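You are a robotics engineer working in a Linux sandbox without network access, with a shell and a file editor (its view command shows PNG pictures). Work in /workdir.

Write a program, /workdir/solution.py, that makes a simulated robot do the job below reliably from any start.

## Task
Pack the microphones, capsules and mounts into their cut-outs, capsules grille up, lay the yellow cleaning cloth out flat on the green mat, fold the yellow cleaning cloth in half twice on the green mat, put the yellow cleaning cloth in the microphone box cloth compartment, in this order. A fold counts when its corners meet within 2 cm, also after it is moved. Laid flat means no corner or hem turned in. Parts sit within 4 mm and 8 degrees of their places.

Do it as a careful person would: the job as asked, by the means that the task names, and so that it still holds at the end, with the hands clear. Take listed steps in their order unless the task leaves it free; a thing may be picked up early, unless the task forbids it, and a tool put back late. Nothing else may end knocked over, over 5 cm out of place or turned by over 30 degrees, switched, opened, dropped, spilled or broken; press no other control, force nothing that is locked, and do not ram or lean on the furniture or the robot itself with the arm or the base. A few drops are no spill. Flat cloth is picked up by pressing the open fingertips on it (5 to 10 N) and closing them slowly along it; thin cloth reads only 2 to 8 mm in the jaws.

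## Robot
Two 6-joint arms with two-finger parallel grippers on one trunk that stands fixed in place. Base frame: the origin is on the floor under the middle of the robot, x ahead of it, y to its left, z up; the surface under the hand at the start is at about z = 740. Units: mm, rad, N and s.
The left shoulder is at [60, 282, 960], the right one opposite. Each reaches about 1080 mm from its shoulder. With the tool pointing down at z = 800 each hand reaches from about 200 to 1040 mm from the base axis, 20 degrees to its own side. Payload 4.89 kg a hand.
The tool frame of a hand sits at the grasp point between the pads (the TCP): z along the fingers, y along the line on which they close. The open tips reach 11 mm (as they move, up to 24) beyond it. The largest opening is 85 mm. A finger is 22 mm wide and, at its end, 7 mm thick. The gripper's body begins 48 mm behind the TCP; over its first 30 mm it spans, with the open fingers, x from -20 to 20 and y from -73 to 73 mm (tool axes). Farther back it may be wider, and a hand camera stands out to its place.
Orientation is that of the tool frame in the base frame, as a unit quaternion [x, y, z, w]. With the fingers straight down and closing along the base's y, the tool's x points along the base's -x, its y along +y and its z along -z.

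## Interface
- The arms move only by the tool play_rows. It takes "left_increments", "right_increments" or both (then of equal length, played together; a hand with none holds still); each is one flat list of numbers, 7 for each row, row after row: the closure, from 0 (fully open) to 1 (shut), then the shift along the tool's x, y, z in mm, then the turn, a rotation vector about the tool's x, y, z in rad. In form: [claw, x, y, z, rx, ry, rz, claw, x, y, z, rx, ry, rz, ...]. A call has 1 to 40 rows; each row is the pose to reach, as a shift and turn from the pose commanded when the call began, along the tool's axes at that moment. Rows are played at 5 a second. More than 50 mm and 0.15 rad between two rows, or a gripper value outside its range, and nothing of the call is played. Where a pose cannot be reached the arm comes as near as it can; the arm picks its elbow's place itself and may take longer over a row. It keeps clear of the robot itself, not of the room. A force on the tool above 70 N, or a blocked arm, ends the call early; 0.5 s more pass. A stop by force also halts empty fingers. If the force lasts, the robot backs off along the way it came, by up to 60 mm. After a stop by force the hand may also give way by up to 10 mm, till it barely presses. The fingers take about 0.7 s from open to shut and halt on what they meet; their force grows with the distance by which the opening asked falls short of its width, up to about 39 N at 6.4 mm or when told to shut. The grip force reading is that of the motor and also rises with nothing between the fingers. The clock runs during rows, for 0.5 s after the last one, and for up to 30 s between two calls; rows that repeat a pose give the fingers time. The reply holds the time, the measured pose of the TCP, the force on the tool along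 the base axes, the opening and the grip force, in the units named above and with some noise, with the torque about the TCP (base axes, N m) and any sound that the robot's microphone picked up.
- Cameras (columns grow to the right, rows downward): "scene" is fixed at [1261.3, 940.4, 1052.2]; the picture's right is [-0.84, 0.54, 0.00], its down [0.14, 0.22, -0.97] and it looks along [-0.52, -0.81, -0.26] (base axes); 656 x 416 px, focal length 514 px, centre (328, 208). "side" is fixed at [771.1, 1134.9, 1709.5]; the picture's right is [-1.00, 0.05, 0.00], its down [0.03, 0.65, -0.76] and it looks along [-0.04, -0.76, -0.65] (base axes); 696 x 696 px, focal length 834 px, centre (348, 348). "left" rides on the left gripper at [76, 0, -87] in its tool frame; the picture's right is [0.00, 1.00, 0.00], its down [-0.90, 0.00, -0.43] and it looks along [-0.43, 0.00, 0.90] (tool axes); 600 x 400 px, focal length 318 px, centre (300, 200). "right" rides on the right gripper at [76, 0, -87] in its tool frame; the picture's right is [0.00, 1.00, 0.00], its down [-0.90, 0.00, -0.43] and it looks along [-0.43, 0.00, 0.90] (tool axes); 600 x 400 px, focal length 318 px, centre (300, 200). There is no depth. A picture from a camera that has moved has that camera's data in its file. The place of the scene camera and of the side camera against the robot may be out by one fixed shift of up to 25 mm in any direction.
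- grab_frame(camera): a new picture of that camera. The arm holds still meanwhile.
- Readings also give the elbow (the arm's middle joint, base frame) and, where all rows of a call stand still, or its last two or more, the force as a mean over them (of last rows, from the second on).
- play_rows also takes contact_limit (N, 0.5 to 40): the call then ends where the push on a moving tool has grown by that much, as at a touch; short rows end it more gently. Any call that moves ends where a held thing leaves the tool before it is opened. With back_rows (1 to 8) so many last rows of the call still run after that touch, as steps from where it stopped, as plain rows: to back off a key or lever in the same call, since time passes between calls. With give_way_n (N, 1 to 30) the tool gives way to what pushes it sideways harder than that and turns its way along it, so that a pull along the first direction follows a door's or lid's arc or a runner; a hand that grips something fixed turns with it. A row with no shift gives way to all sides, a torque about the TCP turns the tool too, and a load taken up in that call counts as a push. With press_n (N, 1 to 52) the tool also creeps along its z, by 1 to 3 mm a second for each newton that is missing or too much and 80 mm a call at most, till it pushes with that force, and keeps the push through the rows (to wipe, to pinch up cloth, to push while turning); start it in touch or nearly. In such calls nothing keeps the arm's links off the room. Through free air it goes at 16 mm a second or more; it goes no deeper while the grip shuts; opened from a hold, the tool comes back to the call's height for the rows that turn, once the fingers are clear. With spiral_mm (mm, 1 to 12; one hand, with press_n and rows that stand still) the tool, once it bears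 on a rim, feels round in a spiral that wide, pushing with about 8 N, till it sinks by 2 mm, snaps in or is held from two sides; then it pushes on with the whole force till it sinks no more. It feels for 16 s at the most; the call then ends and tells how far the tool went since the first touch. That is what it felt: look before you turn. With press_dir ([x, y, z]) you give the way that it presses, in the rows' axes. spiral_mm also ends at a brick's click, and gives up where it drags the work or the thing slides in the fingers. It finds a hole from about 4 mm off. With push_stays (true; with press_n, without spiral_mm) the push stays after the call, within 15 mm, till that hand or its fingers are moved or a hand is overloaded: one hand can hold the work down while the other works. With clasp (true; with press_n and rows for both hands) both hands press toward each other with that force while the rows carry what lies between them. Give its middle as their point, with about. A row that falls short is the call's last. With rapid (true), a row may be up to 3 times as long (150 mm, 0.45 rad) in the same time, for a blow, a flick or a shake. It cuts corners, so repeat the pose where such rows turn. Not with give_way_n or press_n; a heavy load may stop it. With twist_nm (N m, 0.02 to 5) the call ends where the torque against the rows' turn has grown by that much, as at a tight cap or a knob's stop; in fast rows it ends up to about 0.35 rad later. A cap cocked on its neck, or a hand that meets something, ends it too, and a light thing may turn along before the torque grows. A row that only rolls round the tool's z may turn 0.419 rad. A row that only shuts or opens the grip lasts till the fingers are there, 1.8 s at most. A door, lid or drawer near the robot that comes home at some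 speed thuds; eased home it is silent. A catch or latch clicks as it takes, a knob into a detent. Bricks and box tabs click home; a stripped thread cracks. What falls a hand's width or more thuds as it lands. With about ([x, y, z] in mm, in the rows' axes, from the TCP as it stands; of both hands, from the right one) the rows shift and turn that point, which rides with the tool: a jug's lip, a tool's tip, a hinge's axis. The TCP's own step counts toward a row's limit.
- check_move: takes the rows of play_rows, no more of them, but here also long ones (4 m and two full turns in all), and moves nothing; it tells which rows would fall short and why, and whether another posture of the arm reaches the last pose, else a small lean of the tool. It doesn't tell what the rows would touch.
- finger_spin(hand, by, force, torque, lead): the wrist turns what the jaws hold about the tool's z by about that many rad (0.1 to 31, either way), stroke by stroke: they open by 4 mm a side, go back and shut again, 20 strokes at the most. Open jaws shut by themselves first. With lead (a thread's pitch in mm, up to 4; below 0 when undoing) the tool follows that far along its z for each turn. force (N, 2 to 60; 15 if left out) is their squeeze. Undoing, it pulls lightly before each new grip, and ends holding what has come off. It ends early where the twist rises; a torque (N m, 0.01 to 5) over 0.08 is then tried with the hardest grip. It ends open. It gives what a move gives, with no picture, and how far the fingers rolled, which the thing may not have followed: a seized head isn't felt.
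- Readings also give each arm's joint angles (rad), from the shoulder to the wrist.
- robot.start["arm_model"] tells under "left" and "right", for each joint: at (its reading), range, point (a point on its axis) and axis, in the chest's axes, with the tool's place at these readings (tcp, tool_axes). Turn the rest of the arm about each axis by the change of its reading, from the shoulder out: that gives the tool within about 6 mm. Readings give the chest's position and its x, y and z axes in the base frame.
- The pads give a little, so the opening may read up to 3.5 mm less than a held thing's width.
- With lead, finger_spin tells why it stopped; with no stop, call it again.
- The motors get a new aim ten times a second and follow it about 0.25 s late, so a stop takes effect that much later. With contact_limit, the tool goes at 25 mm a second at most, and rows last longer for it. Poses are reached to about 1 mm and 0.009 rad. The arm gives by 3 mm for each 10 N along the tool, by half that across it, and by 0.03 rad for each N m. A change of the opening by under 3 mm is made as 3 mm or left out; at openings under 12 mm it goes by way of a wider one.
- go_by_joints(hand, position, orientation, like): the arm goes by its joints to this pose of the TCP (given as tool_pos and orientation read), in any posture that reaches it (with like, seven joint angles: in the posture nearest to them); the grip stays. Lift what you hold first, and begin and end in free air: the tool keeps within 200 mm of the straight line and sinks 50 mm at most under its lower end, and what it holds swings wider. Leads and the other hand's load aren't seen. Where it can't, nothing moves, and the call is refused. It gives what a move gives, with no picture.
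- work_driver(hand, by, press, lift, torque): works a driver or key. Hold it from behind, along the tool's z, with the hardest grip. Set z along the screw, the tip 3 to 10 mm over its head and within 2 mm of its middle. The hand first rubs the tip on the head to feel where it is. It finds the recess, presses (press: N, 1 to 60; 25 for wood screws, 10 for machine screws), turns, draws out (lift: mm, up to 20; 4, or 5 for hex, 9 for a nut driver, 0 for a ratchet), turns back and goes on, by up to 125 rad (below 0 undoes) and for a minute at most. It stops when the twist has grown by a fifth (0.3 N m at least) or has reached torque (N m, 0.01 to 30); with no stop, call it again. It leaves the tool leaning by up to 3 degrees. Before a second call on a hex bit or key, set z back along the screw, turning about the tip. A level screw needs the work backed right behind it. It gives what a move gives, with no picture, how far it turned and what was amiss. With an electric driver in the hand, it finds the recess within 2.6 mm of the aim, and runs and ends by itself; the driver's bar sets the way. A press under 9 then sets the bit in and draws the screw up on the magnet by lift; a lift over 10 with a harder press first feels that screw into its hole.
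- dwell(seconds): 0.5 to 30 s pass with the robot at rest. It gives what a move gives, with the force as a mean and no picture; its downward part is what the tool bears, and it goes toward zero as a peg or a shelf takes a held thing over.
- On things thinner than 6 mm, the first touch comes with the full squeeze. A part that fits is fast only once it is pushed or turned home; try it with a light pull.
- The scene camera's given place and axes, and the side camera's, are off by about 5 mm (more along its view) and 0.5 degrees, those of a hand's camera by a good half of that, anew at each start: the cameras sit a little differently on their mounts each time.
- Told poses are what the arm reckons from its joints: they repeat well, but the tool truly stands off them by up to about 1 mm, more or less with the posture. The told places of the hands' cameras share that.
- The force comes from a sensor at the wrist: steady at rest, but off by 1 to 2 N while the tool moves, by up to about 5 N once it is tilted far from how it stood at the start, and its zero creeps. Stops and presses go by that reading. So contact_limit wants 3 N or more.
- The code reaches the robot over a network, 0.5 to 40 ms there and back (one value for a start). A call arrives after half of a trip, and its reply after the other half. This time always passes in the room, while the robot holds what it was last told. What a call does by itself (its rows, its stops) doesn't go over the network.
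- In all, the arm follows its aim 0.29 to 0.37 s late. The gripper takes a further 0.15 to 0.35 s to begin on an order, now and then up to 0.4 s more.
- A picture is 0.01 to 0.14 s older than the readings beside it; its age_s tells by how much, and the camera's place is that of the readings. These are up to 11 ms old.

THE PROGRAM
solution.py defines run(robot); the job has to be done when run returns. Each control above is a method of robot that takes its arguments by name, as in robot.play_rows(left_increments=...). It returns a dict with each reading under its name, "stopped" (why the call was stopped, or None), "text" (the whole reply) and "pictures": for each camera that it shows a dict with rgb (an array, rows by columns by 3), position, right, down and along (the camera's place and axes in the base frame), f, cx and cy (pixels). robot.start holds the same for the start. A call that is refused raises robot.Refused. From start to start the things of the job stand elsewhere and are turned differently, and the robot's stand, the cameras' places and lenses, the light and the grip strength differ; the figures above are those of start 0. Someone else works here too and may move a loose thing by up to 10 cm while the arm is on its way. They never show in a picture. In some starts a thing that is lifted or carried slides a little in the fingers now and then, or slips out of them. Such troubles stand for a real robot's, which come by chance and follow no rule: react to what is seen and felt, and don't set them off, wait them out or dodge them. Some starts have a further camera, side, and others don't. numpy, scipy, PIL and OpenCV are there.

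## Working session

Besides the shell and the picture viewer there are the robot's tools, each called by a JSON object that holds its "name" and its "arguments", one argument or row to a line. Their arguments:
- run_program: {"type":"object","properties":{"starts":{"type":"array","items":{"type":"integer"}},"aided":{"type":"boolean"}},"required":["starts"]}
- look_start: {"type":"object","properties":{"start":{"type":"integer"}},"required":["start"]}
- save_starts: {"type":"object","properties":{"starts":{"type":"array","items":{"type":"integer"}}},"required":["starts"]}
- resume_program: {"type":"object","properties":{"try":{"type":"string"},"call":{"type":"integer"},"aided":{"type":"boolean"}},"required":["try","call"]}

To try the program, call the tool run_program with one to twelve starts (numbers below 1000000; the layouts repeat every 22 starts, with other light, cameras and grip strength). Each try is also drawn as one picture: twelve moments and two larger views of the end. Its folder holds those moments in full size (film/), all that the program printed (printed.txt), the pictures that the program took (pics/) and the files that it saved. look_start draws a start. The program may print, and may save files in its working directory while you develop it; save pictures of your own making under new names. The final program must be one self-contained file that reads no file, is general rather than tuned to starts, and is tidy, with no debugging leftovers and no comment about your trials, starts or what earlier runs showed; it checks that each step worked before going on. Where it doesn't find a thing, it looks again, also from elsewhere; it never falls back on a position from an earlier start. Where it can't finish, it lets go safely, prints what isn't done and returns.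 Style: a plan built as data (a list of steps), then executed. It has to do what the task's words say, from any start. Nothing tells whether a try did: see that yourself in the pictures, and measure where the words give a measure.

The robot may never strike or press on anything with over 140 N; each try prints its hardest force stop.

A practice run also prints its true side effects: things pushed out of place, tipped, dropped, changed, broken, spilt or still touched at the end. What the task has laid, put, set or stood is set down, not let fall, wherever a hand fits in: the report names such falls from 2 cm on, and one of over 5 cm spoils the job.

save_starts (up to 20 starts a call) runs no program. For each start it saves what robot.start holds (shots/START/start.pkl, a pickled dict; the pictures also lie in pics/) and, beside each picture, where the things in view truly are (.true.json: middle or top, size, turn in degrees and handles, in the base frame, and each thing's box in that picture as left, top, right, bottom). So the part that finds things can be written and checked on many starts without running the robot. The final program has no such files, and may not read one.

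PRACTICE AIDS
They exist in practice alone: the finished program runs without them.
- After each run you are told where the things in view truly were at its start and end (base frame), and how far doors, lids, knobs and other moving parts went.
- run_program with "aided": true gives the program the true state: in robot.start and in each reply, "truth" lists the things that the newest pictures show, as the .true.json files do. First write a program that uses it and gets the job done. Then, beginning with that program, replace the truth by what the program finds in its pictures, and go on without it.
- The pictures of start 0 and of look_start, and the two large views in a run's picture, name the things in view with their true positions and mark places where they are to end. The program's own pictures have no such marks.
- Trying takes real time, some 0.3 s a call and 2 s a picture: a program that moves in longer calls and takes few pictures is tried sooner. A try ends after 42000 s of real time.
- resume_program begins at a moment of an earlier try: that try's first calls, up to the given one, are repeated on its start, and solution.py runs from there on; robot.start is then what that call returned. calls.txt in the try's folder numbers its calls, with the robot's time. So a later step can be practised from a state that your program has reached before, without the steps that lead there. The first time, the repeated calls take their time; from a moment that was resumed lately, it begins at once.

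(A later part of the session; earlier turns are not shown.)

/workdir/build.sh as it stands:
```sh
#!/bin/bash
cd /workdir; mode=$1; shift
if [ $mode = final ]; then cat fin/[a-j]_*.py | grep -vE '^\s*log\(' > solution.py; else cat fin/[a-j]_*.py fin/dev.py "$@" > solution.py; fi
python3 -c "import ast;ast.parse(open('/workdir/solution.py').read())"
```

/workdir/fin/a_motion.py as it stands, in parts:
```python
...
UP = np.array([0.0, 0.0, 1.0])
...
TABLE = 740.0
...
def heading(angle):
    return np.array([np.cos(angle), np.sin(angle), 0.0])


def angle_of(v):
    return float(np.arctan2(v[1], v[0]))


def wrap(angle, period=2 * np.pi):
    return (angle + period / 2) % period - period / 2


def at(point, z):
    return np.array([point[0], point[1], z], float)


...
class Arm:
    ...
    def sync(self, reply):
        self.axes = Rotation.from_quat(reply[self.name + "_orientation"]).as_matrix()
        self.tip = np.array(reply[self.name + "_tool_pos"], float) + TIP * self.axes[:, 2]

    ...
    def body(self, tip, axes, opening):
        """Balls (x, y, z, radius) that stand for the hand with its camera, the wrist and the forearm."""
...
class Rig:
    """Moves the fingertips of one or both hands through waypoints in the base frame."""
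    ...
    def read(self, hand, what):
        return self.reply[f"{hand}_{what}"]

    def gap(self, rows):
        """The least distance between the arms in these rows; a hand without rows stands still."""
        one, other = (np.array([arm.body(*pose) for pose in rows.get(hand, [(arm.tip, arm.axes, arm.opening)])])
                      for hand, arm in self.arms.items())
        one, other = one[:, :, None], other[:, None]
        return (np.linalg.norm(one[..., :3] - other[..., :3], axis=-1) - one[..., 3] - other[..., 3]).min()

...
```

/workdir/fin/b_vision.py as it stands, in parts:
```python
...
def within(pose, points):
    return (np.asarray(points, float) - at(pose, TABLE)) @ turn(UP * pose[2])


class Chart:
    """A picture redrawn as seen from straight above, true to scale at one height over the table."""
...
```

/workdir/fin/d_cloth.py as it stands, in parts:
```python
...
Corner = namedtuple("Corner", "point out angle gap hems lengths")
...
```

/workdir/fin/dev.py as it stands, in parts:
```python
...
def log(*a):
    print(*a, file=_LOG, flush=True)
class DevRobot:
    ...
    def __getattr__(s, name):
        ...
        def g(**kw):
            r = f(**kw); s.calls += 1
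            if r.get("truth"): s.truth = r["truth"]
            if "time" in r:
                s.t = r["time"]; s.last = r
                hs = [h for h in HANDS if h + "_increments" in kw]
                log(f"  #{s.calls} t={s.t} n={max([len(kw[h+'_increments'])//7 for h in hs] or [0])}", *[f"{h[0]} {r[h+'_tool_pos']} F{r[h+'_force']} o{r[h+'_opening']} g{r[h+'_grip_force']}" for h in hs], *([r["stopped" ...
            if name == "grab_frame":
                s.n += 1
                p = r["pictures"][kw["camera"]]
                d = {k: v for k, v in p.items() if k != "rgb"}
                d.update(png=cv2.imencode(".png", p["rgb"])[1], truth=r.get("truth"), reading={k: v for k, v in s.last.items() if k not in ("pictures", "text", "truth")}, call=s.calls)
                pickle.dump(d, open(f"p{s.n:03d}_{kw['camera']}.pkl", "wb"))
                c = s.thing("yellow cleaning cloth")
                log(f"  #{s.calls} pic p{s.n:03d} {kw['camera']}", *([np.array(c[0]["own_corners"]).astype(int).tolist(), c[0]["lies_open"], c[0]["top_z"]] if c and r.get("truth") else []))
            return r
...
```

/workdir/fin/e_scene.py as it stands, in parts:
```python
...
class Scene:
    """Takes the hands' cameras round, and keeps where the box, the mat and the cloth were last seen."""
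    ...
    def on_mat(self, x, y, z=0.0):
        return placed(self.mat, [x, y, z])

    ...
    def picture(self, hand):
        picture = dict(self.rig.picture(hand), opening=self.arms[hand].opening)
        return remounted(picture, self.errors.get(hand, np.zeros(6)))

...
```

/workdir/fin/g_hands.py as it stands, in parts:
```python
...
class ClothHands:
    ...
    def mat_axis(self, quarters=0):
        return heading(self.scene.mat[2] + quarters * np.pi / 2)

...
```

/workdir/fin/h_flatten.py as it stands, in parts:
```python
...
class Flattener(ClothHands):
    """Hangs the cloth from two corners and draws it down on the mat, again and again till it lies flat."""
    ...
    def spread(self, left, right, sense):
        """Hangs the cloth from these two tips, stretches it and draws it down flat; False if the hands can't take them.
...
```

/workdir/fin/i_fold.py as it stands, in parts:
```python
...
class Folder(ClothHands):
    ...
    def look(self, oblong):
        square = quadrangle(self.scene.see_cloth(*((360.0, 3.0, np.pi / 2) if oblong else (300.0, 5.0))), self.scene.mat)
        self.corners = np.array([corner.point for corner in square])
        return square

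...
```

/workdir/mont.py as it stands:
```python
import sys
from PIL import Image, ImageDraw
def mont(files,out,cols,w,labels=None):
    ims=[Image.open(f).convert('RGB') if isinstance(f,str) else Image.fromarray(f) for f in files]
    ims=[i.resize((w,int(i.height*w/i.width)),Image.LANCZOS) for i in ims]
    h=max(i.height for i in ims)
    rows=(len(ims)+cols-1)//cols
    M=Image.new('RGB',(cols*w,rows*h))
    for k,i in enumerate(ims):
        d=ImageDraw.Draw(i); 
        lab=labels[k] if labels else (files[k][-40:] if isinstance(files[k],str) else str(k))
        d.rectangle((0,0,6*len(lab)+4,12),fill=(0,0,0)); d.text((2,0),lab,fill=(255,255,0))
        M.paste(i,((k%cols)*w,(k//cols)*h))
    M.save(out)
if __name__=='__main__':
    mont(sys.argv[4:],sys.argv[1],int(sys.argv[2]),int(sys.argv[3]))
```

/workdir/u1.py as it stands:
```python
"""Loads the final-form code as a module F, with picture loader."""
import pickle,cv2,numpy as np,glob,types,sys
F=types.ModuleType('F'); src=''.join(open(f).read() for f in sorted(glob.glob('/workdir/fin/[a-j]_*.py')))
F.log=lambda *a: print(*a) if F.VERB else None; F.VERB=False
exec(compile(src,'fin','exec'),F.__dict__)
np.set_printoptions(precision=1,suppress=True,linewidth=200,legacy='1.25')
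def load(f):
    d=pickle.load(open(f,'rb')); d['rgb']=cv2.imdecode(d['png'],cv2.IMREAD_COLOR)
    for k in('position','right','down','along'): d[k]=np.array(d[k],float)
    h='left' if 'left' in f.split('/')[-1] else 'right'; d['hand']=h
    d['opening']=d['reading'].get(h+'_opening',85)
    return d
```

```bash
cd /workdir; python3 - <<'E'
s=open('fin/dev.py').read()
s=s.replace('''            if "time" in r:
                s.t = r["time"]; s.last = r
''','''            if "time" in r:
                rows = max([len(v) // 7 for k, v in kw.items() if k.endswith("_increments")] or [0])
                if r["time"] - s.t < rows / 5 and not r["stopped"]: log("EARLY", r["text"].replace("\\n", " | ")[:1500])
                s.t = r["time"]; s.last = r
''')
open('fin/dev.py','w').write(s)
E
cat > y1.py <<'E'
def main(robot):
    sc=Scene(robot); sc.mat=np.array([845.2,348.5,np.radians(-45)]); sc.box=np.r_[sc.on_mat(30,-365)[:2],0]; sc.edge=-215.
    f=Flattener(sc); rig=sc.rig
    def corner(x,y,a):
        return Corner(sc.on_mat(x,y),heading(sc.mat[2]+np.radians(a)),np.pi/2,0,None,(290,290))
    def pinch(grips,*a):
        log('GRIPS',[(np.degrees(angle_of(-g.axes[:,0])-sc.mat[2]).round(),np.degrees(angle_of(-g.last_axes[:,0])-sc.mat[2]).round()) for g in grips.values()])
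        rig.move(**{h:[(g.tip+UP*90,g.axes,0.)] for h,g in grips.items()}); return True
    f.pinch=pinch; f.holds=lambda *a:True; f.unpinch=lambda g:None; f.set_down=lambda:log('SET DOWN',rig.reply['text'].replace('\n',' | '))
    mv=rig.move
    def move(step=45.,hold=0,options=None,**ways):
        if options:
            a=sc.arms; ways={'left':[(a['left'].tip+f.mat_axis(1)*(W-f.mat_axis(1)@(a['left'].tip-a['right'].tip)),)]}; options=None; step=40
        ways={h:[(at(p[0],max(p[0][2],TABLE+90)),)+tuple(p[1:]) if p[0] is not None else p for p in w] for h,w in ways.items()}
        return mv(step,hold,options,**ways)
    rig.move=move
    ha=holds_at
    for W,l,r,sw in((228,corner(136,127,45),corner(143,-168,-45),(4,2)),(210,corner(-131,-110,175),corner(121,-89,40),(4,0)),(228,corner(136,127,45),corner(143,-168,-45),(4,0))):
        sc.look('left',sc.on_mat(0,0),540,sc.mat[2])
        def only(c,wish):
            k=sw[c is r]; return [h for h in ha(c,np.radians([-45,-22,0,22,45][k]))][:1]
        globals()['holds_at']=only
        log('RESULT',f.spread(l,r,1))
        rig.picture('scene'); 
        log('JOINTS',rig.read('left','joint angles'),rig.read('right','joint angles'),rig.read('left','elbow'),rig.read('right','elbow'))
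E
./build.sh dev y1.py
```

```text
(no output)
```

{"name": "run_program", "arguments": {
  "starts": [2201],
  "aided": true
}}

```text
start 2201: the program ran to its end; ended at 36 s after 17 calls; force stops 0; side effects: none; picture: runs/040_start2201/film.png
truly, at the start (base frame, mm): microphone box middle [725.0, 58.0, 754.0], turned -124.0 degrees; pencil microphone middle [788.0, 46.0, 758.0], turned -30.0 degrees; microphone capsule middle [730.0, -39.0, 762.0], turned 56.0 degrees; swivel mount middle [762.0, 100.0, 764.0], turned -38.0 degrees; pencil microphone middle [830.0, 9.0, 758.0], turned -37.0 degrees; microphone capsule middle [778.0, -71.0, 762.0], turned 56.0 degrees; swivel mount middle [715.0, 29.0, 764.0], turned -31.0 degrees; yellow cleaning cloth middle [1033.0, 603.0, 757.0], its own corners [[1017.0, 489.0, 741.0], [1040.0, 585.0, 740.0], [1072.0, 719.0, 743.0], [953.0, 560.0, 742.0]], 29% lying open; green mat top [845.0, 350.0, 740.0], turned -135.0 degrees; microphone box cloth compartment top [777.0, 23.0, 748.0], turned -124.0 degrees; blue jack plug middle [612.0, -284.0, 747.0], turned -135.0 degrees; blue jack plug middle [637.0, -258.0, 747.0], turned -135.0 degrees; red jack plug middle [661.0, -234.0, 747.0], turned -135.0 degrees; blue jack lead middle [543.0, -189.0, 743.0]; red jack plug middle [687.0, -209.0, 747.0], turned -135.0 degrees; red jack lead middle [592.0, -140.0, 743.0]
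truly, at the end (base frame, mm): microphone box middle [725.0, 58.0, 754.0], turned -124.0 degrees; pencil microphone middle [788.0, 46.0, 758.0], turned -30.0 degrees; microphone capsule middle [730.0, -39.0, 762.0], turned 56.0 degrees; swivel mount middle [762.0, 100.0, 764.0], turned -38.0 degrees; pencil microphone middle [830.0, 9.0, 758.0], turned -37.0 degrees; microphone capsule middle [778.0, -71.0, 762.0], turned 56.0 degrees; swivel mount middle [715.0, 29.0, 764.0], turned -31.0 degrees; yellow cleaning cloth middle [1033.0, 603.0, 757.0], its own corners [[1017.0, 489.0, 741.0], [1040.0, 585.0, 740.0], [1072.0, 719.0, 743.0], [953.0, 560.0, 742.0]], 29% lying open; green mat top [845.0, 350.0, 740.0], turned -135.0 degrees; microphone box cloth compartment top [777.0, 23.0, 748.0], turned -124.0 degrees; blue jack plug middle [612.0, -284.0, 747.0], turned -135.0 degrees; blue jack lead middle [543.0, -189.0, 743.0]; blue jack plug middle [637.0, -258.0, 747.0], turned -135.0 degrees; red jack plug middle [661.0, -234.0, 747.0], turned -135.0 degrees; red jack lead middle [592.0, -140.0, 743.0]
```

```bash
cd /workdir; cut -c1-1400 runs/040_start2201/log.txt
```

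```text
  #1 t=2.5 n=9 l [808.5, 348.1, 1190.6] F[-0.4, 0.0, -0.8] o85.1 g0.2 r [400.1, -377.5, 1063.6] F[1.2, 0.4, 0.1] o85.1 g0.1
  #2 pic p001 left [[1017, 489, 741], [1040, 585, 740], [1072, 719, 743], [953, 560, 742]] 0.29 792.0
SPREAD 1 -1 [([136.0, 127.0], 1.0, 45), ([143.0, -168.0], 1.0, 0)]
GRIPS [(-0.0, -1.0), (45.0, 44.0)]
  #3 t=6.9 n=17 l [1004.6, 332.6, 855.4] F[0.6, 0.0, -0.2] o0.0 g18.6 r [827.4, 166.9, 855.5] F[0.1, 0.6, 0.2] o0.0 g18.4
  #4 t=10.0 n=12 l [813.6, 444.8, 1097.9] F[0.3, 0.2, -0.5] o0.0 g18.7 r [655.7, 323.7, 1094.9] F[1.2, 1.2, -0.9] o0.0 g19.1
  #5 t=11.2 n=2 l [843.1, 474.2, 1098.1] F[-0.2, -0.2, 0.0] o0.0 g18.8
WIDTH 228 [0.0, 0.0]
EARLY time: 13.2 | left_tool_pos: [727.2, 584.5, 1098.0] | left_orientation: [0.392, 0.92, 0.001, 0.001] | left_force: [0.1, -0.5, 0.1] | left_ft_torque: [0.12, 0.01, 0.02] | left_opening: 0.0 | left_grip_force: 18.3 | left_joint angles: [-0.438, 0.442, 0.0, 1.141, 1.585, 1.569, -1.244] | left_elbow: [227.0, 490.9, 1344.1] | right_tool_pos: [544.5, 429.6, 1100.8] | right_orientation: [0.043, 0.947, 0.19, 0.254] | right_force: [1.4, 0.7, -1.7] | right_ft_torque: [0.0, 0.04, 0.03] | right_opening: 0.0 | right_grip_force: 18.7 | right_joint angles: [0.97, 1.065, 0.0, 0.323, 2.0, 1.791, 0.99] | right_elbow: [264.9, -109.2, 1166.0] | right hand out of reach, approached as far as the arm can: row 6 (row 6: the arm would meet the other arm; short by 6.0 mm and 0.0 rad) | left joints allow a turn about the tool's z of: [1.745, -4.189] | right joints allow a turn about the tool's z of: [1.92, -4.014] | chest position: [-0.1, 0.1, 960.0] | chest axes: [[1.0, 0.0002, 0.0001], [-0.0002, 1.0, 0.0], [-0.0001, 0.0, 1.0]]
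  #6 t=13.2 n=28 l [727.2, 584.5, 1098.0] F[0.1, -0.5, 0.1] o0.0 g18.3 r [544.5, 429.6, 1100.8] F[1.4, 0.7, -1.7] o0.0 g18.7
LOST the left hand fell short [0.0, 0.0]
SET DOWN time: 13.2 | left_tool_pos: [727.2, 584.5, 1098.0] | left_orientation: [0.392, 0.92, 0.001, 0.001] | left_force: [0.1, -0.5, 0.1] | left_ft_torque: [0.12, 0.01, 0.02] | left_opening: 0.0 | left_grip_force: 18.3 | left_joint angles: [-0.438, 0.442, 0.0, 1.141, 1.585, 1.569, -1.244] | left_elbow: [227.0, 490.9, 1344.1] | right_tool_pos: [544.5, 429.6, 1100.8] | right_orientation: [0.043, 0.947, 0.19, 0.254] | right_force: [1.4, 0.7, -1.7] | right_ft_torque: [0.0, 0.04, 0.03] | right_opening: 0.0 | right_grip_force: 18.7 | right_joint angles: [0.97, 1.065, 0.0, 0.323, 2.0, 1.791, 0.99] | right_elbow: [264.9, -109.2, 1166.0] | right hand out of reach, approached as far as the arm can: row 6 (row 6: the arm would meet the other arm; short by 6.0 mm and 0.0 rad) | left joints allow a turn about the tool's z of: [1.745, -4.189] | right joints allow a turn about the tool's z of: [1.92, -4.014] | chest position: [-0.1, 0.1, 960.0] | chest axes: [[1.0, 0.0002, 0.0001], [-0.0002, 1.0, 0.0], [-0.0001, 0.0, 1.0]]
RESULT True
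  #7 pic p002 scene [[1017, 489, 741], [1040, 585, 740], [1072, 719, 743], [953, 560, 742]] 0.29 792.0
JOINTS [-0.438, 0.442, 0.0, 1.141, 1.585, 1.569, -1.244] [0.97, 1.065, 0.0, 0.323, 2.0, 1.791, 0.99] [227.0, 490.9, 1344.1] [264.9, -109.2, 1166.0]
  #8 t=18.4 n=22 l [807.8, 347.1, 1191.1] F[0.5, 0.7, -0.5] o85.1 g0.1 r [402.6, -377.9, 1062.6] F[0.2, 0.9, 0.1] o84.7 g0.0
  #9 pic p003 left [[1017, 489, 741], [1040, 585, 740], [1072, 719, 743], [953, 560, 742]] 0.29 792.0
SPREAD 1 -95 [([-131.0, -110.0], 1.0, 45), ([121.0, -89.0], 1.0, -45)]
GRIPS [(130.0, 35.0), (85.0, -10.0)]
  #10 t=23.1 n=18 l [700.0, 348.4, 853.6] F[0.9, 0.1, 0.6] o0.0 g18.2 r [839.1, 211.2, 854.9] F[0.6, 0.4, -0.8] o0.0 g18.2
  #11 t=27.9 n=20 l [792.6, 439.4, 1114.5] F[0.3, -0.5, -0.7] o0.0 g18.9 r [662.9, 321.8, 1108.0] F[1.5, 0.9, -1.8] o0.0 g18.8
  #12 t=29.0 n=2 l [825.2, 472.9, 1114.2] F[0.3, -0.1, -0.6] o0.0 g18.9
WIDTH 210 [0.0, 0.0]
EARLY time: 30.7 | left_tool_pos: [729.1, 564.0, 1113.6] | left_orientation: [0.083, 0.997, -0.001, 0.0] | left_force: [0.4, -0.9, -0.8] | left_ft_torque: [0.17, 0.07, 0.0] | left_opening: 0.0 | left_grip_force: 18.2 | left_joint angles: [-0.408, 0.436, 0.0, 1.107, 1.541, 1.569, -0.574] | left_elbow: [228.1, 485.0, 1344.9] | right_tool_pos: [583.9, 397.2, 1110.4] | right_orientation: [0.5, 0.789, 0.281, 0.221] | right_force: [1.4, 1.2, -1.7] | right_ft_torque: [-0.05, 0.02, -0.02] | right_opening: 0.0 | right_grip_force: 18.9 | right_joint angles: [0.958, 1.059, 0.0, 0.349, 2.04, 1.969, 1.957] | right_elbow: [267.1, -112.9, 1167.9] | right hand out of reach, approached as far as the arm can: row 5 (row 5: the arm would meet the other arm; short by 22.0 mm and 0.035 rad) | left joints allow a turn about the tool's z of: [2.443, -3.491] | right joints allow a turn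 about the tool's z of: [1.047, -4.887] | chest position: [-0.1, 0.2, 960.0] | chest axes: [[1.0, 0.0002, 0.0], [-0.0002, 1.0, -0.0001], [0.0, 0.0001, 1.0]]
  #13 t=30.7 n=29 l [729.1, 564.0, 1113.6] F[0.4, -0.9, -0.8] o0.0 g18.2 r [583.9, 397.2, 1110.4] F[1.4, 1.2, -1.7] o0.0 g18.9
LOST the left hand fell short [0.0, 0.0]
SET DOWN time: 30.7 | left_tool_pos: [729.1, 564.0, 1113.6] | left_orientation: [0.083, 0.997, -0.001, 0.0] | left_force: [0.4, -0.9, -0.8] | left_ft_torque: [0.17, 0.07, 0.0] | left_opening: 0.0 | left_grip_force: 18.2 | left_joint angles: [-0.408, 0.436, 0.0, 1.107, 1.541, 1.569, -0.574] | left_elbow: [228.1, 485.0, 1344.9] | right_tool_pos: [583.9, 397.2, 1110.4] | right_orientation: [0.5, 0.789, 0.281, 0.221] | right_force: [1.4, 1.2, -1.7] | right_ft_torque: [-0.05, 0.02, -0.02] | right_opening: 0.0 | right_grip_force: 18.9 | right_joint angles: [0.958, 1.059, 0.0, 0.349, 2.04, 1.969, 1.957] | right_elbow: [267.1, -112.9, 1167.9] | right hand out of reach, approached as far as the arm can: row 5 (row 5: the arm would meet the other arm; short by 22.0 mm and 0.035 rad) | left joints allow a turn about the tool's z of: [2.443, -3.491] | right joints allow a turn about the tool's z of: [1.047, -4.887] | chest position: [-0.1, 0.2, 960.0] | chest axes: [[1.0, 0.0002, 0.0], [-0.0002, 1.0, -0.0001], [0.0, 0.0001, 1.0]]
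RESULT True
  #14 pic p004 scene [[1017, 489, 741], [1040, 585, 740], [1072, 719, 743], [953, 560, 742]] 0.29 792.0
JOINTS [-0.408, 0.436, 0.0, 1.107, 1.541, 1.569, -0.574] [0.958, 1.059, 0.0, 0.349, 2.04, 1.969, 1.957] [228.1, 485.0, 1344.9] [267.1, -112.9, 1167.9]
  #15 t=35.7 n=21 l [808.3, 347.6, 1190.7] F[-0.3, 0.1, -0.6] o85.1 g0.1 r [401.7, -377.4, 1059.2] F[0.5, 0.8, 0.0] o85.1 g0.1
  #16 pic p005 left [[1017, 489, 741], [1040, 585, 740], [1072, 719, 743], [953, 560, 742]] 0.29 792.0
RESULT False
  #17 pic p006 scene [[1017, 489, 741], [1040, 585, 740], [1072, 719, 743], [953, 560, 742]] 0.29 792.0
JOINTS [-0.063, 0.695, 0.0, 0.501, 1.218, 1.63, -0.848] [-0.283, -0.419, 0.0, 2.11, 1.691, 1.562, -0.284] [331.7, 429.9, 1286.2] [-104.0, -365.1, 1347.9]
```

```bash
cd /workdir; cat > y2.py <<'E'
from u1 import *
from scipy.spatial.transform import Rotation as R
st=pickle.load(open('shots/1/start.pkl','rb'))
class Rb: start=st
rig=F.Rig(Rb)
for lp,lq,rp,rq in(([727.2,584.5,1098],[.392,.92,.001,.001],[544.5,429.6,1100.8],[.043,.947,.19,.254]),([729.1,564,1113.6],[.083,.997,-.001,0],[583.9,397.2,1110.4],[.5,.789,.281,.221])):
    d={'left_tool_pos':lp,'left_orientation':lq,'right_tool_pos':rp,'right_orientation':rq}
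    for a in rig.arms.values(): a.sync(d); a.opening=0
    A,B=(a.body(a.tip,a.axes,0) for a in rig.arms.values())
    D=np.linalg.norm(A[:,None,:3]-B[:,:3],axis=2)-A[:,None,3]-B[:,3]; i,j=np.unravel_index(D.argmin(),D.shape)
    print(rig.gap({}),i,j,A[i],B[j]); print(A[12:]); print(B[12:])
print(st['arm_model']['left'])
E
python3 y2.py
```

```text
119.06904143670582 20 13 [ 342.1  552.7 1342.9   52. ] [ 424.   347.7 1294.1   55. ]
[[ 726.8  584.3 1254.    45. ]
 [ 726.6  584.2 1340.    55. ]
 [ 636.1  541.7 1339.7   52. ]
 [ 607.4  602.8 1339.7   52. ]
 [ 578.6  663.9 1339.7   52. ]
 [ 519.5  636.1 1340.5   52. ]
 [ 460.4  608.3 1341.3   52. ]
 [ 401.3  580.5 1342.1   52. ]
 [ 342.1  552.7 1342.9   52. ]
 [ 283.   524.9 1343.7   52. ]
 [ 223.9  497.1 1344.5   52. ]]
[[ 466.8  376.8 1225.4   45. ]
 [ 424.   347.7 1294.1   55. ]
 [ 377.7  280.3 1236.6   52. ]
 [ 433.3  242.1 1236.6   52. ]
 [ 488.9  203.8 1236.6   52. ]
 [ 452.5  150.8 1225.    52. ]
 [ 416.    97.9 1213.4   52. ]
 [ 379.6   44.9 1201.8   52. ]
 [ 343.2   -8.1 1190.2   52. ]
 [ 306.7  -61.1 1178.6   52. ]
 [ 270.3 -114.1 1167.    52. ]]
119.39288902330651 20 13 [ 344.   543.9 1348.8   52. ] [ 431.6  343.4 1290.6   55. ]
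[[ 729.1  564.3 1269.6   45. ]
 [ 729.1  564.5 1355.6   55. ]
 [ 637.5  524.5 1355.7   52. ]
 [ 610.5  586.4 1355.7   52. ]
 [ 583.5  648.3 1355.7   52. ]
 [ 523.7  622.2 1354.    52. ]
 [ 463.8  596.1 1352.2   52. ]
 [ 403.9  570.  1350.5   52. ]
 [ 344.   543.9 1348.8   52. ]
 [ 284.2  517.8 1347.1   52. ]
 [ 224.3  491.7 1345.4   52. ]]
[[ 485.7  362.5 1226.5   45. ]
 [ 431.6  343.4 1290.6   55. ]
 [ 385.1  277.3 1231.6   52. ]
 [ 440.3  238.5 1231.6   52. ]
 [ 495.6  199.7 1231.6   52. ]
 [ 458.5  147.  1221.    52. ]
 [ 421.4   94.2 1210.4   52. ]
 [ 384.3   41.5 1199.9   52. ]
 [ 347.2  -11.3 1189.3   52. ]
 [ 310.2  -64.  1178.7   52. ]
 [ 273.1 -116.8 1168.2   52. ]]
{'at': [-0.01833, 0.19059, 0.0, 1.65073, 1.8422, 1.57027, -0.01868], 'range': [[-2.96706, 2.96706], [-1.65806, 1.95477], [0.0, 0.0], [0.03491, 2.86234], [-1.15192, 4.76475], [-2.96706, 2.96706], [-3.05433, 3.05433]], 'point': [[60.0, 420.0, 0.0], [62.5, 282.0, 0.0], [62.5, 282.0, 0.0], [140.7, 414.5, 417.3], [518.3, 421.4, 312.5], [520.6, 294.4, 312.5], [620.7, 296.2, 212.6]], 'axis': [[0.0, 0.0, -1.0], [-0.0183, 0.9998, 0.0], [0.0, 0.0, 0.0], [-0.0183, 0.9998, 0.0], [0.0183, -0.9998, 0.0], [0.9998, 0.0183, 0.0008], [-0.0008, 0.0005, 1.0]], 'slides': [False, False, False, False, False, False, False], 'tcp': [620.8, 296.1, 70.5], 'tool_axes': [[-1.0, 0.0004, -0.0008], [0.0004, 1.0, -0.0005], [0.0008, -0.0005, -1.0]]}
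```

View /workdir/runs/040_start2201/film.png

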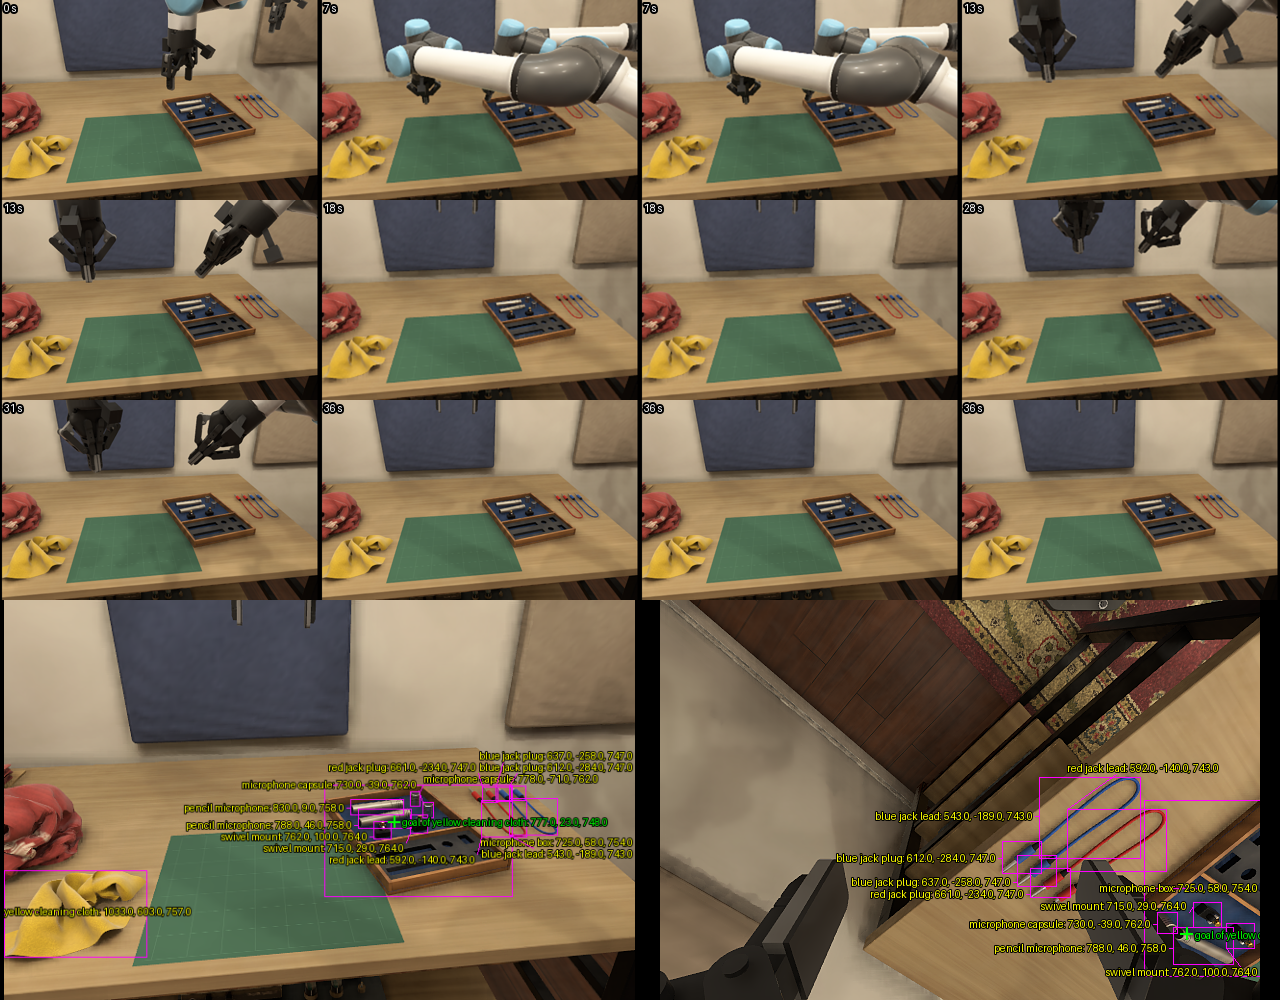

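```bash
cd /workdir; for s in 2204 2205 2210; do echo "=== $s"; grep -n -B9 -A22 "^lost it" runs/039_start$s/log.txt | cut -c1-210 | sed 's/\[\[.*//' | head -64; done; cat u11.py
```

```text
=== 2204
44-track [-0.1  0.4] 0.12 0.96
45-  #32 t=49.8 n=8 l [760.4, -3.1, 841.2] F[-0.2, -0.1, 0.5] o85.2 g0.0
46-  #33 pic p013 left 
47-track [0.3 0.7] -0.12 0.79
48-grasp microphone left [394.1  -0.4  -0. ] 36.0 [-18.2 115.8  16. ]
49-  #34 t=52.1 n=6 l [762.2, -3.6, 809.4] F[-0.3, -0.2, 0.8] o35.6 g0.0
50-  #35 t=54.2 n=2 l [761.2, -3.3, 779.7] F[0.0, 0.1, 0.2] o35.6 g0.0
51-  #36 t=55.4 n=1 l [761.1, -3.2, 779.7] F[-0.4, 0.2, 0.1] o20.4 g40.3
52-  #37 t=57.4 n=13 l [708.7, 91.5, 817.4] F[0.0, -0.1, 0.4] o0.0 g32.0 stopped in row 8 (left hand): the held thing left the tool; the commanded pose is now the measured one
53:lost it
54-  #38 t=58.9 n=1 l [708.6, 91.8, 817.5] F[0.0, 0.0, 0.2] o30.0 g0.1
55-  #39 t=59.8 n=1 l [708.7, 91.5, 818.9] F[0.1, -0.2, 0.5] o30.0 g0.0
56-  #40 t=63.1 n=13 l [671.8, 100.2, 1046.1] F[-0.4, -0.2, -0.5] o85.2 g0.1
57-  #41 pic p014 left 
58-track [-0.4 -0.7] 0.09 0.95
59-  #42 t=68.4 n=21 l [701.6, 61.8, 985.6] F[0.0, 0.3, 0.9] o85.2 g0.1
60-  #43 pic p015 left 
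61-track [0.6 0.1] 0.02 0.91
62-  #44 t=72.0 n=12 l [782.8, -30.5, 842.0] F[-0.4, 0.1, 0.5] o85.2 g0.0
63-  #45 pic p016 left 
64-track [ 0.8 -0.5] -0.06 0.94
65-grasp microphone left [395.1   0.   -0. ] 26.0 [-19.7 149.2  16. ]
66-  #46 t=74.3 n=6 l [782.9, -30.5, 809.1] F[0.0, 0.2, 0.7] o26.4 g0.1
67-  #47 t=76.0 n=2 l [783.9, -30.7, 791.3] F[-1.3, -0.3, 2.4] o26.4 g0.0 stopped in row 1 (left hand): the force on the tool changed by as much as was asked; the commanded pose now lies on the row's line, as f
68-  #48 t=76.9 n=1 l [784.1, -30.6, 791.3] F[-0.7, -0.5, 1.6] o26.4 g0.1
69-  #49 t=78.0 n=2 l [784.3, -30.4, 818.6] F[-0.1, 0.0, 0.4] o26.4 g0.1
70-  #50 t=80.7 n=10 l [694.7, 89.3, 1045.7] F[-0.1, 0.0, 0.4] o85.2 g0.1
71-  #51 pic p017 left 
72-track [-1.2  0.6] 0.1 0.89
73-  #52 t=83.6 n=9 l [783.1, -30.9, 842.1] F[-0.2, 0.0, 0.1] o85.2 g0.1
74-  #53 pic p018 left 
75-track [ 0.9 -0.3] -0.08 1.0
=== 2205
21-track [-0.2  0.1] 0.05 0.95
22-  #17 t=27.9 n=7 l [742.0, -57.6, 842.3] F[0.2, 0.0, 0.7] o85.2 g0.1
23-  #18 pic p009 left 
24-track [0.4 0.2] 0.01 1.0
25-grasp microphone left [342.    0.2  -0. ] 36.0 [-25.5  59.6  16. ]
26-  #19 t=30.3 n=6 l [741.9, -58.6, 808.4] F[-0.2, 0.2, 0.0] o35.6 g0.0
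27-  #20 t=32.4 n=2 l [741.9, -57.7, 780.3] F[-0.2, 0.0, -0.3] o35.6 g0.1
28-  #21 t=33.9 n=1 l [741.9, -57.8, 780.4] F[-0.2, 0.1, -0.3] o20.5 g34.2
29-  #22 t=35.9 n=13 l [796.3, 43.2, 817.5] F[-0.3, -0.1, -0.1] o0.0 g27.4 stopped in row 8 (left hand): the held thing left the tool; the commanded pose is now the measured one
30:lost it
31-  #23 t=37.4 n=1 l [796.4, 43.5, 817.5] F[-0.2, -0.2, 0.1] o30.1 g0.1
32-  #24 t=38.3 n=1 l [796.3, 43.4, 819.2] F[-0.4, -0.2, 0.0] o30.1 g0.0
33-  #25 t=41.6 n=13 l [756.4, 22.4, 1045.9] F[0.1, 0.0, -0.1] o85.2 g0.1
34-  #26 pic p010 left 
35-track [-1.3 -0.7] -0.1 0.84
36-  #27 t=45.2 n=12 l [778.9, 11.6, 841.9] F[0.1, 0.0, 0.0] o85.2 g0.1
37-  #28 pic p011 left 
38-track [1.1 0.5] 0.11 0.91
39-grasp microphone left [336.7  -0.4  -0. ] 26.0 [-33.7 -19.6  16. ]
40-  #29 t=47.6 n=6 l [779.1, 11.5, 809.8] F[-0.1, -0.3, 0.2] o25.7 g0.0
41-  #30 t=49.3 n=2 l [778.9, 12.1, 791.1] F[-0.3, -0.2, 1.6] o25.7 g0.3 stopped in row 1 (left hand): the force on the tool changed by as much as was asked; the commanded pose now lies on the row's line, as fa
42-  #31 t=50.2 n=1 l [778.9, 12.2, 791.2] F[-0.3, -0.1, 0.7] o25.7 g0.1
43-  #32 t=51.3 n=2 l [779.5, 12.0, 819.0] F[-0.4, 0.0, -0.5] o25.7 g0.1
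44-  #33 t=54.6 n=13 l [740.4, -21.9, 986.0] F[-0.3, 0.1, -0.2] o85.2 g0.0
45-  #34 pic p012 left 
46-track [ 0.2 -0.5] 0.05 0.92
47-  #35 t=58.2 n=12 l [780.9, 12.3, 842.4] F[-0.2, 0.3, -0.1] o85.2 g0.0
48-  #36 pic p013 left 
49-track [-0.3  0.6] -0.1 0.92
50-grasp microphone left [337.2   0.2  -0. ] 26.0 [-34.7 -19.8  16. ]
51-  #37 t=60.6 n=6 l [780.4, 12.0, 808.6] F[-0.4, 0.1, -0.2] o26.0 g0.2
52-  #38 t=62.3 n=2 l [779.8, 11.9, 791.0] F[0.1, 0.3, 1.7] o26.0 g0.1 stopped in row 1 (left hand): the force on the tool changed by as much as was asked; the commanded pose now lies on the row's line, as far 
=== 2210
44-track [-0.4  0.1] 0.03 0.97
45-  #32 t=52.0 n=8 l [762.2, 176.7, 842.5] F[-0.1, 0.1, 0.7] o85.0 g0.1
46-  #33 pic p013 left 
47-track [ 0.8 -0.8] -0.03 0.81
48-grasp microphone left [364.3   0.5  -0. ] 36.0 [-18.6 115.2  16. ]
49-  #34 t=54.4 n=6 l [763.2, 177.2, 808.5] F[0.0, -0.2, 0.7] o36.0 g0.1
50-  #35 t=56.5 n=2 l [762.5, 177.0, 780.5] F[-0.7, 0.1, 0.5] o36.0 g0.0
51-  #36 t=57.8 n=1 l [762.4, 177.0, 780.5] F[-0.8, 0.1, 0.5] o20.5 g21.7
52-  #37 t=60.6 n=13 l [760.2, -17.9, 818.3] F[-0.4, 0.1, 0.4] o0.0 g16.9 stopped in row 12 (left hand): the held thing left the tool; the commanded pose is now the measured one
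53:lost it
54-  #38 t=62.0 n=1 l [760.1, -18.1, 818.2] F[-0.5, 0.5, 0.3] o29.9 g0.1
55-  #39 t=62.9 n=1 l [760.1, -18.0, 819.3] F[-0.5, 0.4, 0.3] o29.9 g0.1
56-  #40 t=66.2 n=13 l [800.4, 87.0, 1046.1] F[-0.1, 0.3, 0.5] o85.3 g0.1
57-  #41 pic p014 left 
58-track [-1.   0.2] 0.07 0.88
59-  #42 t=70.4 n=15 l [766.6, -12.7, 851.8] F[-0.3, 0.3, 0.5] o85.3 g0.0
60-  #43 pic p015 left 
61-track [0.6 0.5] -0.05 0.91
62-grasp microphone left [346.5   0.5  -0. ] 36.0 [-36.6 -74.7  26. ]
63-  #44 t=72.8 n=6 l [767.7, -12.4, 818.3] F[-0.6, 0.1, 0.6] o36.0 g0.0
64-  #45 t=74.8 n=2 l [767.8, -13.7, 790.4] F[-0.2, 0.1, 0.6] o36.0 g0.1
65-  #46 t=76.3 n=1 l [767.8, -13.6, 790.4] F[-0.7, 0.5, 0.7] o20.9 g21.9
66-  #47 t=78.5 n=7 l [759.5, -17.4, 818.3] F[-0.5, 0.2, -0.9] o20.9 g21.5
67-  #48 pic p016 left 
68-track [0.4 0.1] 0.0 0.73
69-  #49 t=80.6 n=5 l [759.9, -17.6, 794.4] F[-0.9, 0.5, -1.0] o20.9 g21.7
70-  #50 t=83.5 n=11 l [760.4, -16.8, 783.0] F[-0.7, 0.1, -0.3] o20.9 g21.9
71-probe 0 0 [0.3 0.7 2.6] [0.01, -0.09, 0.01]
72-  #51 t=84.8 n=1 l [760.4, -16.8, 783.0] F[-0.9, 0.1, 0.8] o29.2 g0.1
73-  #52 t=86.2 n=3 l [760.4, -16.6, 819.3] F[-0.4, -0.2, -0.2] o29.2 g0.0
74-  #53 t=88.5 n=4 l [760.0, -17.1, 842.1] F[-0.5, 0.3, 0.4] o85.3 g0.1
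75-  #54 pic p017 left 
--
104-track [-0.6 -0.4] 0.13 0.94
105-  #72 t=118.3 n=8 l [857.5, 191.0, 842.6] F[-0.3, -0.1, 0.0] o85.0 g0.0
106-  #73 pic p023 left 
107-track [0.6 1.4] -0.07 0.79
108-grasp capsule left [345.   0.  -0.] 37.0 [ 78.  114.1  21. ]
109-  #74 t=120.4 n=5 l [857.0, 190.0, 813.9] F[-0.4, 0.1, 0.5] o37.4 g0.1
110-  #75 t=122.5 n=2 l [857.6, 189.7, 784.8] F[-0.3, 0.3, 0.3] o37.4 g0.1
111-  #76 t=123.8 n=1 l [857.6, 189.7, 784.8] F[-0.3, 0.3, 0.2] o20.9 g22.1
112-  #77 t=126.3 n=13 l [852.2, 48.1, 823.1] F[-0.2, 0.2, 0.1] o0.0 g15.5 stopped in row 9 (left hand): the held thing left the tool; the commanded pose is now the measured one
113:lost it
114-  #78 t=127.8 n=1 l [852.2, 48.1, 823.0] F[-0.3, 0.2, 0.0] o29.9 g0.1
115-  #79 t=128.7 n=1 l [852.2, 48.1, 823.0] F[-0.3, 0.2, 0.3] o29.9 g0.1
116-  #80 t=132.7 n=16 l [800.3, 88.5, 1045.6] F[-0.3, -0.2, 0.0] o85.3 g0.1
117-  #81 pic p024 left 
118-track [-0.9 -2. ] 0.08 0.92
119-  #82 t=138.1 n=21 l [808.0, 40.2, 985.9] F[-1.0, 0.3, 0.6] o85.3 g0.0
120-  #83 pic p025 left 
121-track [1.  0.9] -0.1 0.92
122-  #84 t=141.8 n=12 l [798.9, 76.2, 1049.7] F[-0.5, 0.5, -0.1] o85.3 g0.1
123-  #85 pic p026 left 
124-track [-1.2 -0.6] 0.26 0.88
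125-  #86 t=145.4 n=12 l [801.4, 93.2, 985.5] F[-0.2, -0.4, 0.3] o85.3 g0.0
126-  #87 pic p027 left 
127-track [0.5 0.2] -0.19 0.92
128-  #88 t=150.9 n=21 l [787.0, 54.3, 1049.3] F[-0.6, 0.3, -0.2] o85.3 g0.1
129-  #89 pic p028 left 
130-track [0.5 0.5] -0.05 0.88
131-  #90 t=154.5 n=12 l [816.4, 73.3, 987.1] F[-0.4, 0.1, 0.4] o85.3 g0.0
132-  #91 pic p029 left 
133-track [-0.5 -0.5] 0.05 0.95
134-  #92 t=158.2 n=12 l [799.7, 86.8, 1046.2] F[0.0, 0.0, 0.1] o85.3 g0.1
from u1 import *
from mont import mont
ims=[];labs=[]
for s,k in ((2008,21),(2008,22),(2008,23),(2008,24),(2009,10),(2009,11),(2009,13),(2009,14)):
    p=load(glob.glob(f'runs/034_start{s}/p{k:03d}_*.pkl')[0])
    b=[t for t in p['truth'] if t['name']=='microphone box'][0]; box=np.r_[b['centre'][:2],np.radians(b['yaw'])]
    ch=F.Chart(p,box,190,25,.7); ims.append(np.clip(ch.rgb*1.3,0,255).astype(np.uint8)); labs.append(f'{s}:{k}')
    if k in(22,13): print([ (t['name'],F.within(box,t.get('centre',t.get('top'))).round(1).tolist(),{k:v for k,v in t.items() if k not in('name','centre','box')}) for t in p['truth'] if ('capsule' if s==2008 else 'microphone') in t['name'] and 'box' not in t['name']])
mont(ims,'v/a.jpg',4,400,labs)
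```

```bash
cd /workdir; cat > u11.py <<'E'
"""u11.py RUN s:p,p ... box top views"""
from u1 import *
from mont import mont
ims=[];labs=[]
for a in sys.argv[2:]:
  s,ks=a.split(':')
  for k in map(int,ks.split(',')):
    p=load(glob.glob(f'runs/{sys.argv[1]}_start{s}/p{k:03d}_*.pkl')[0])
    b=[t for t in p['truth'] if t['name']=='microphone box'][0]; box=np.r_[b['centre'][:2],np.radians(b['yaw'])]
    ch=F.Chart(p,box,190,25,.7); ims.append(np.clip(ch.rgb*1.3,0,255).astype(np.uint8)); labs.append(f'{s}:{k}')
  print(s,[(t['name'][-10:],F.within(box,t.get('centre',t.get('top'))).round().tolist(),round(F.wrap(t['yaw']-b['yaw'],360))) for t in p['truth'] if any(k in t['name'] for k in('capsule','pencil','mount'))])
print([t for t in p['truth'] if 'capsule' in t['name']][0])
mont(ims,'v/a.jpg',3,520,labs)
E
python3 u11.py 039 2204:14,16 2205:10,11 2210:14,24
```

```text
2204 [('microphone', [-45.0, -129.0, 19.0], 90), ('ne capsule', [78.0, 57.0, 22.0], -180), ('ivel mount', [-55.0, 7.0, 24.0], 86), ('microphone', [-19.0, 151.0, 18.0], 88), ('ne capsule', [78.0, 115.0, 22.0], -180), ('ivel mount', [30.0, 7.0, 24.0], 93)]
2205 [('microphone', [-35.0, -21.0, 19.0], 90), ('ne capsule', [78.0, 58.0, 22.0], -180), ('ivel mount', [-55.0, 8.0, 24.0], 86), ('microphone', [-19.0, 115.0, 18.0], 87), ('ne capsule', [78.0, 116.0, 22.0], -180), ('ivel mount', [30.0, 14.0, 24.0], 86)]
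2210 [('microphone', [-45.0, -128.0, 18.0], 89), ('ne capsule', [47.0, -129.0, 22.0], 179), ('ivel mount', [-55.0, 8.0, 24.0], 86), ('microphone', [-45.0, -80.0, 18.0], 90), ('ne capsule', [70.0, -10.0, 19.0], -33), ('ivel mount', [19.0, 5.0, 24.0], 86)]
{'name': 'microphone capsule', 'centre': [858.0, -56.0, 762.0], 'size': [21.0, 21.0, 28.0], 'yaw': -174.0, 'tilt': 0, 'foot_top_z': [748.0, 776.0]}
```

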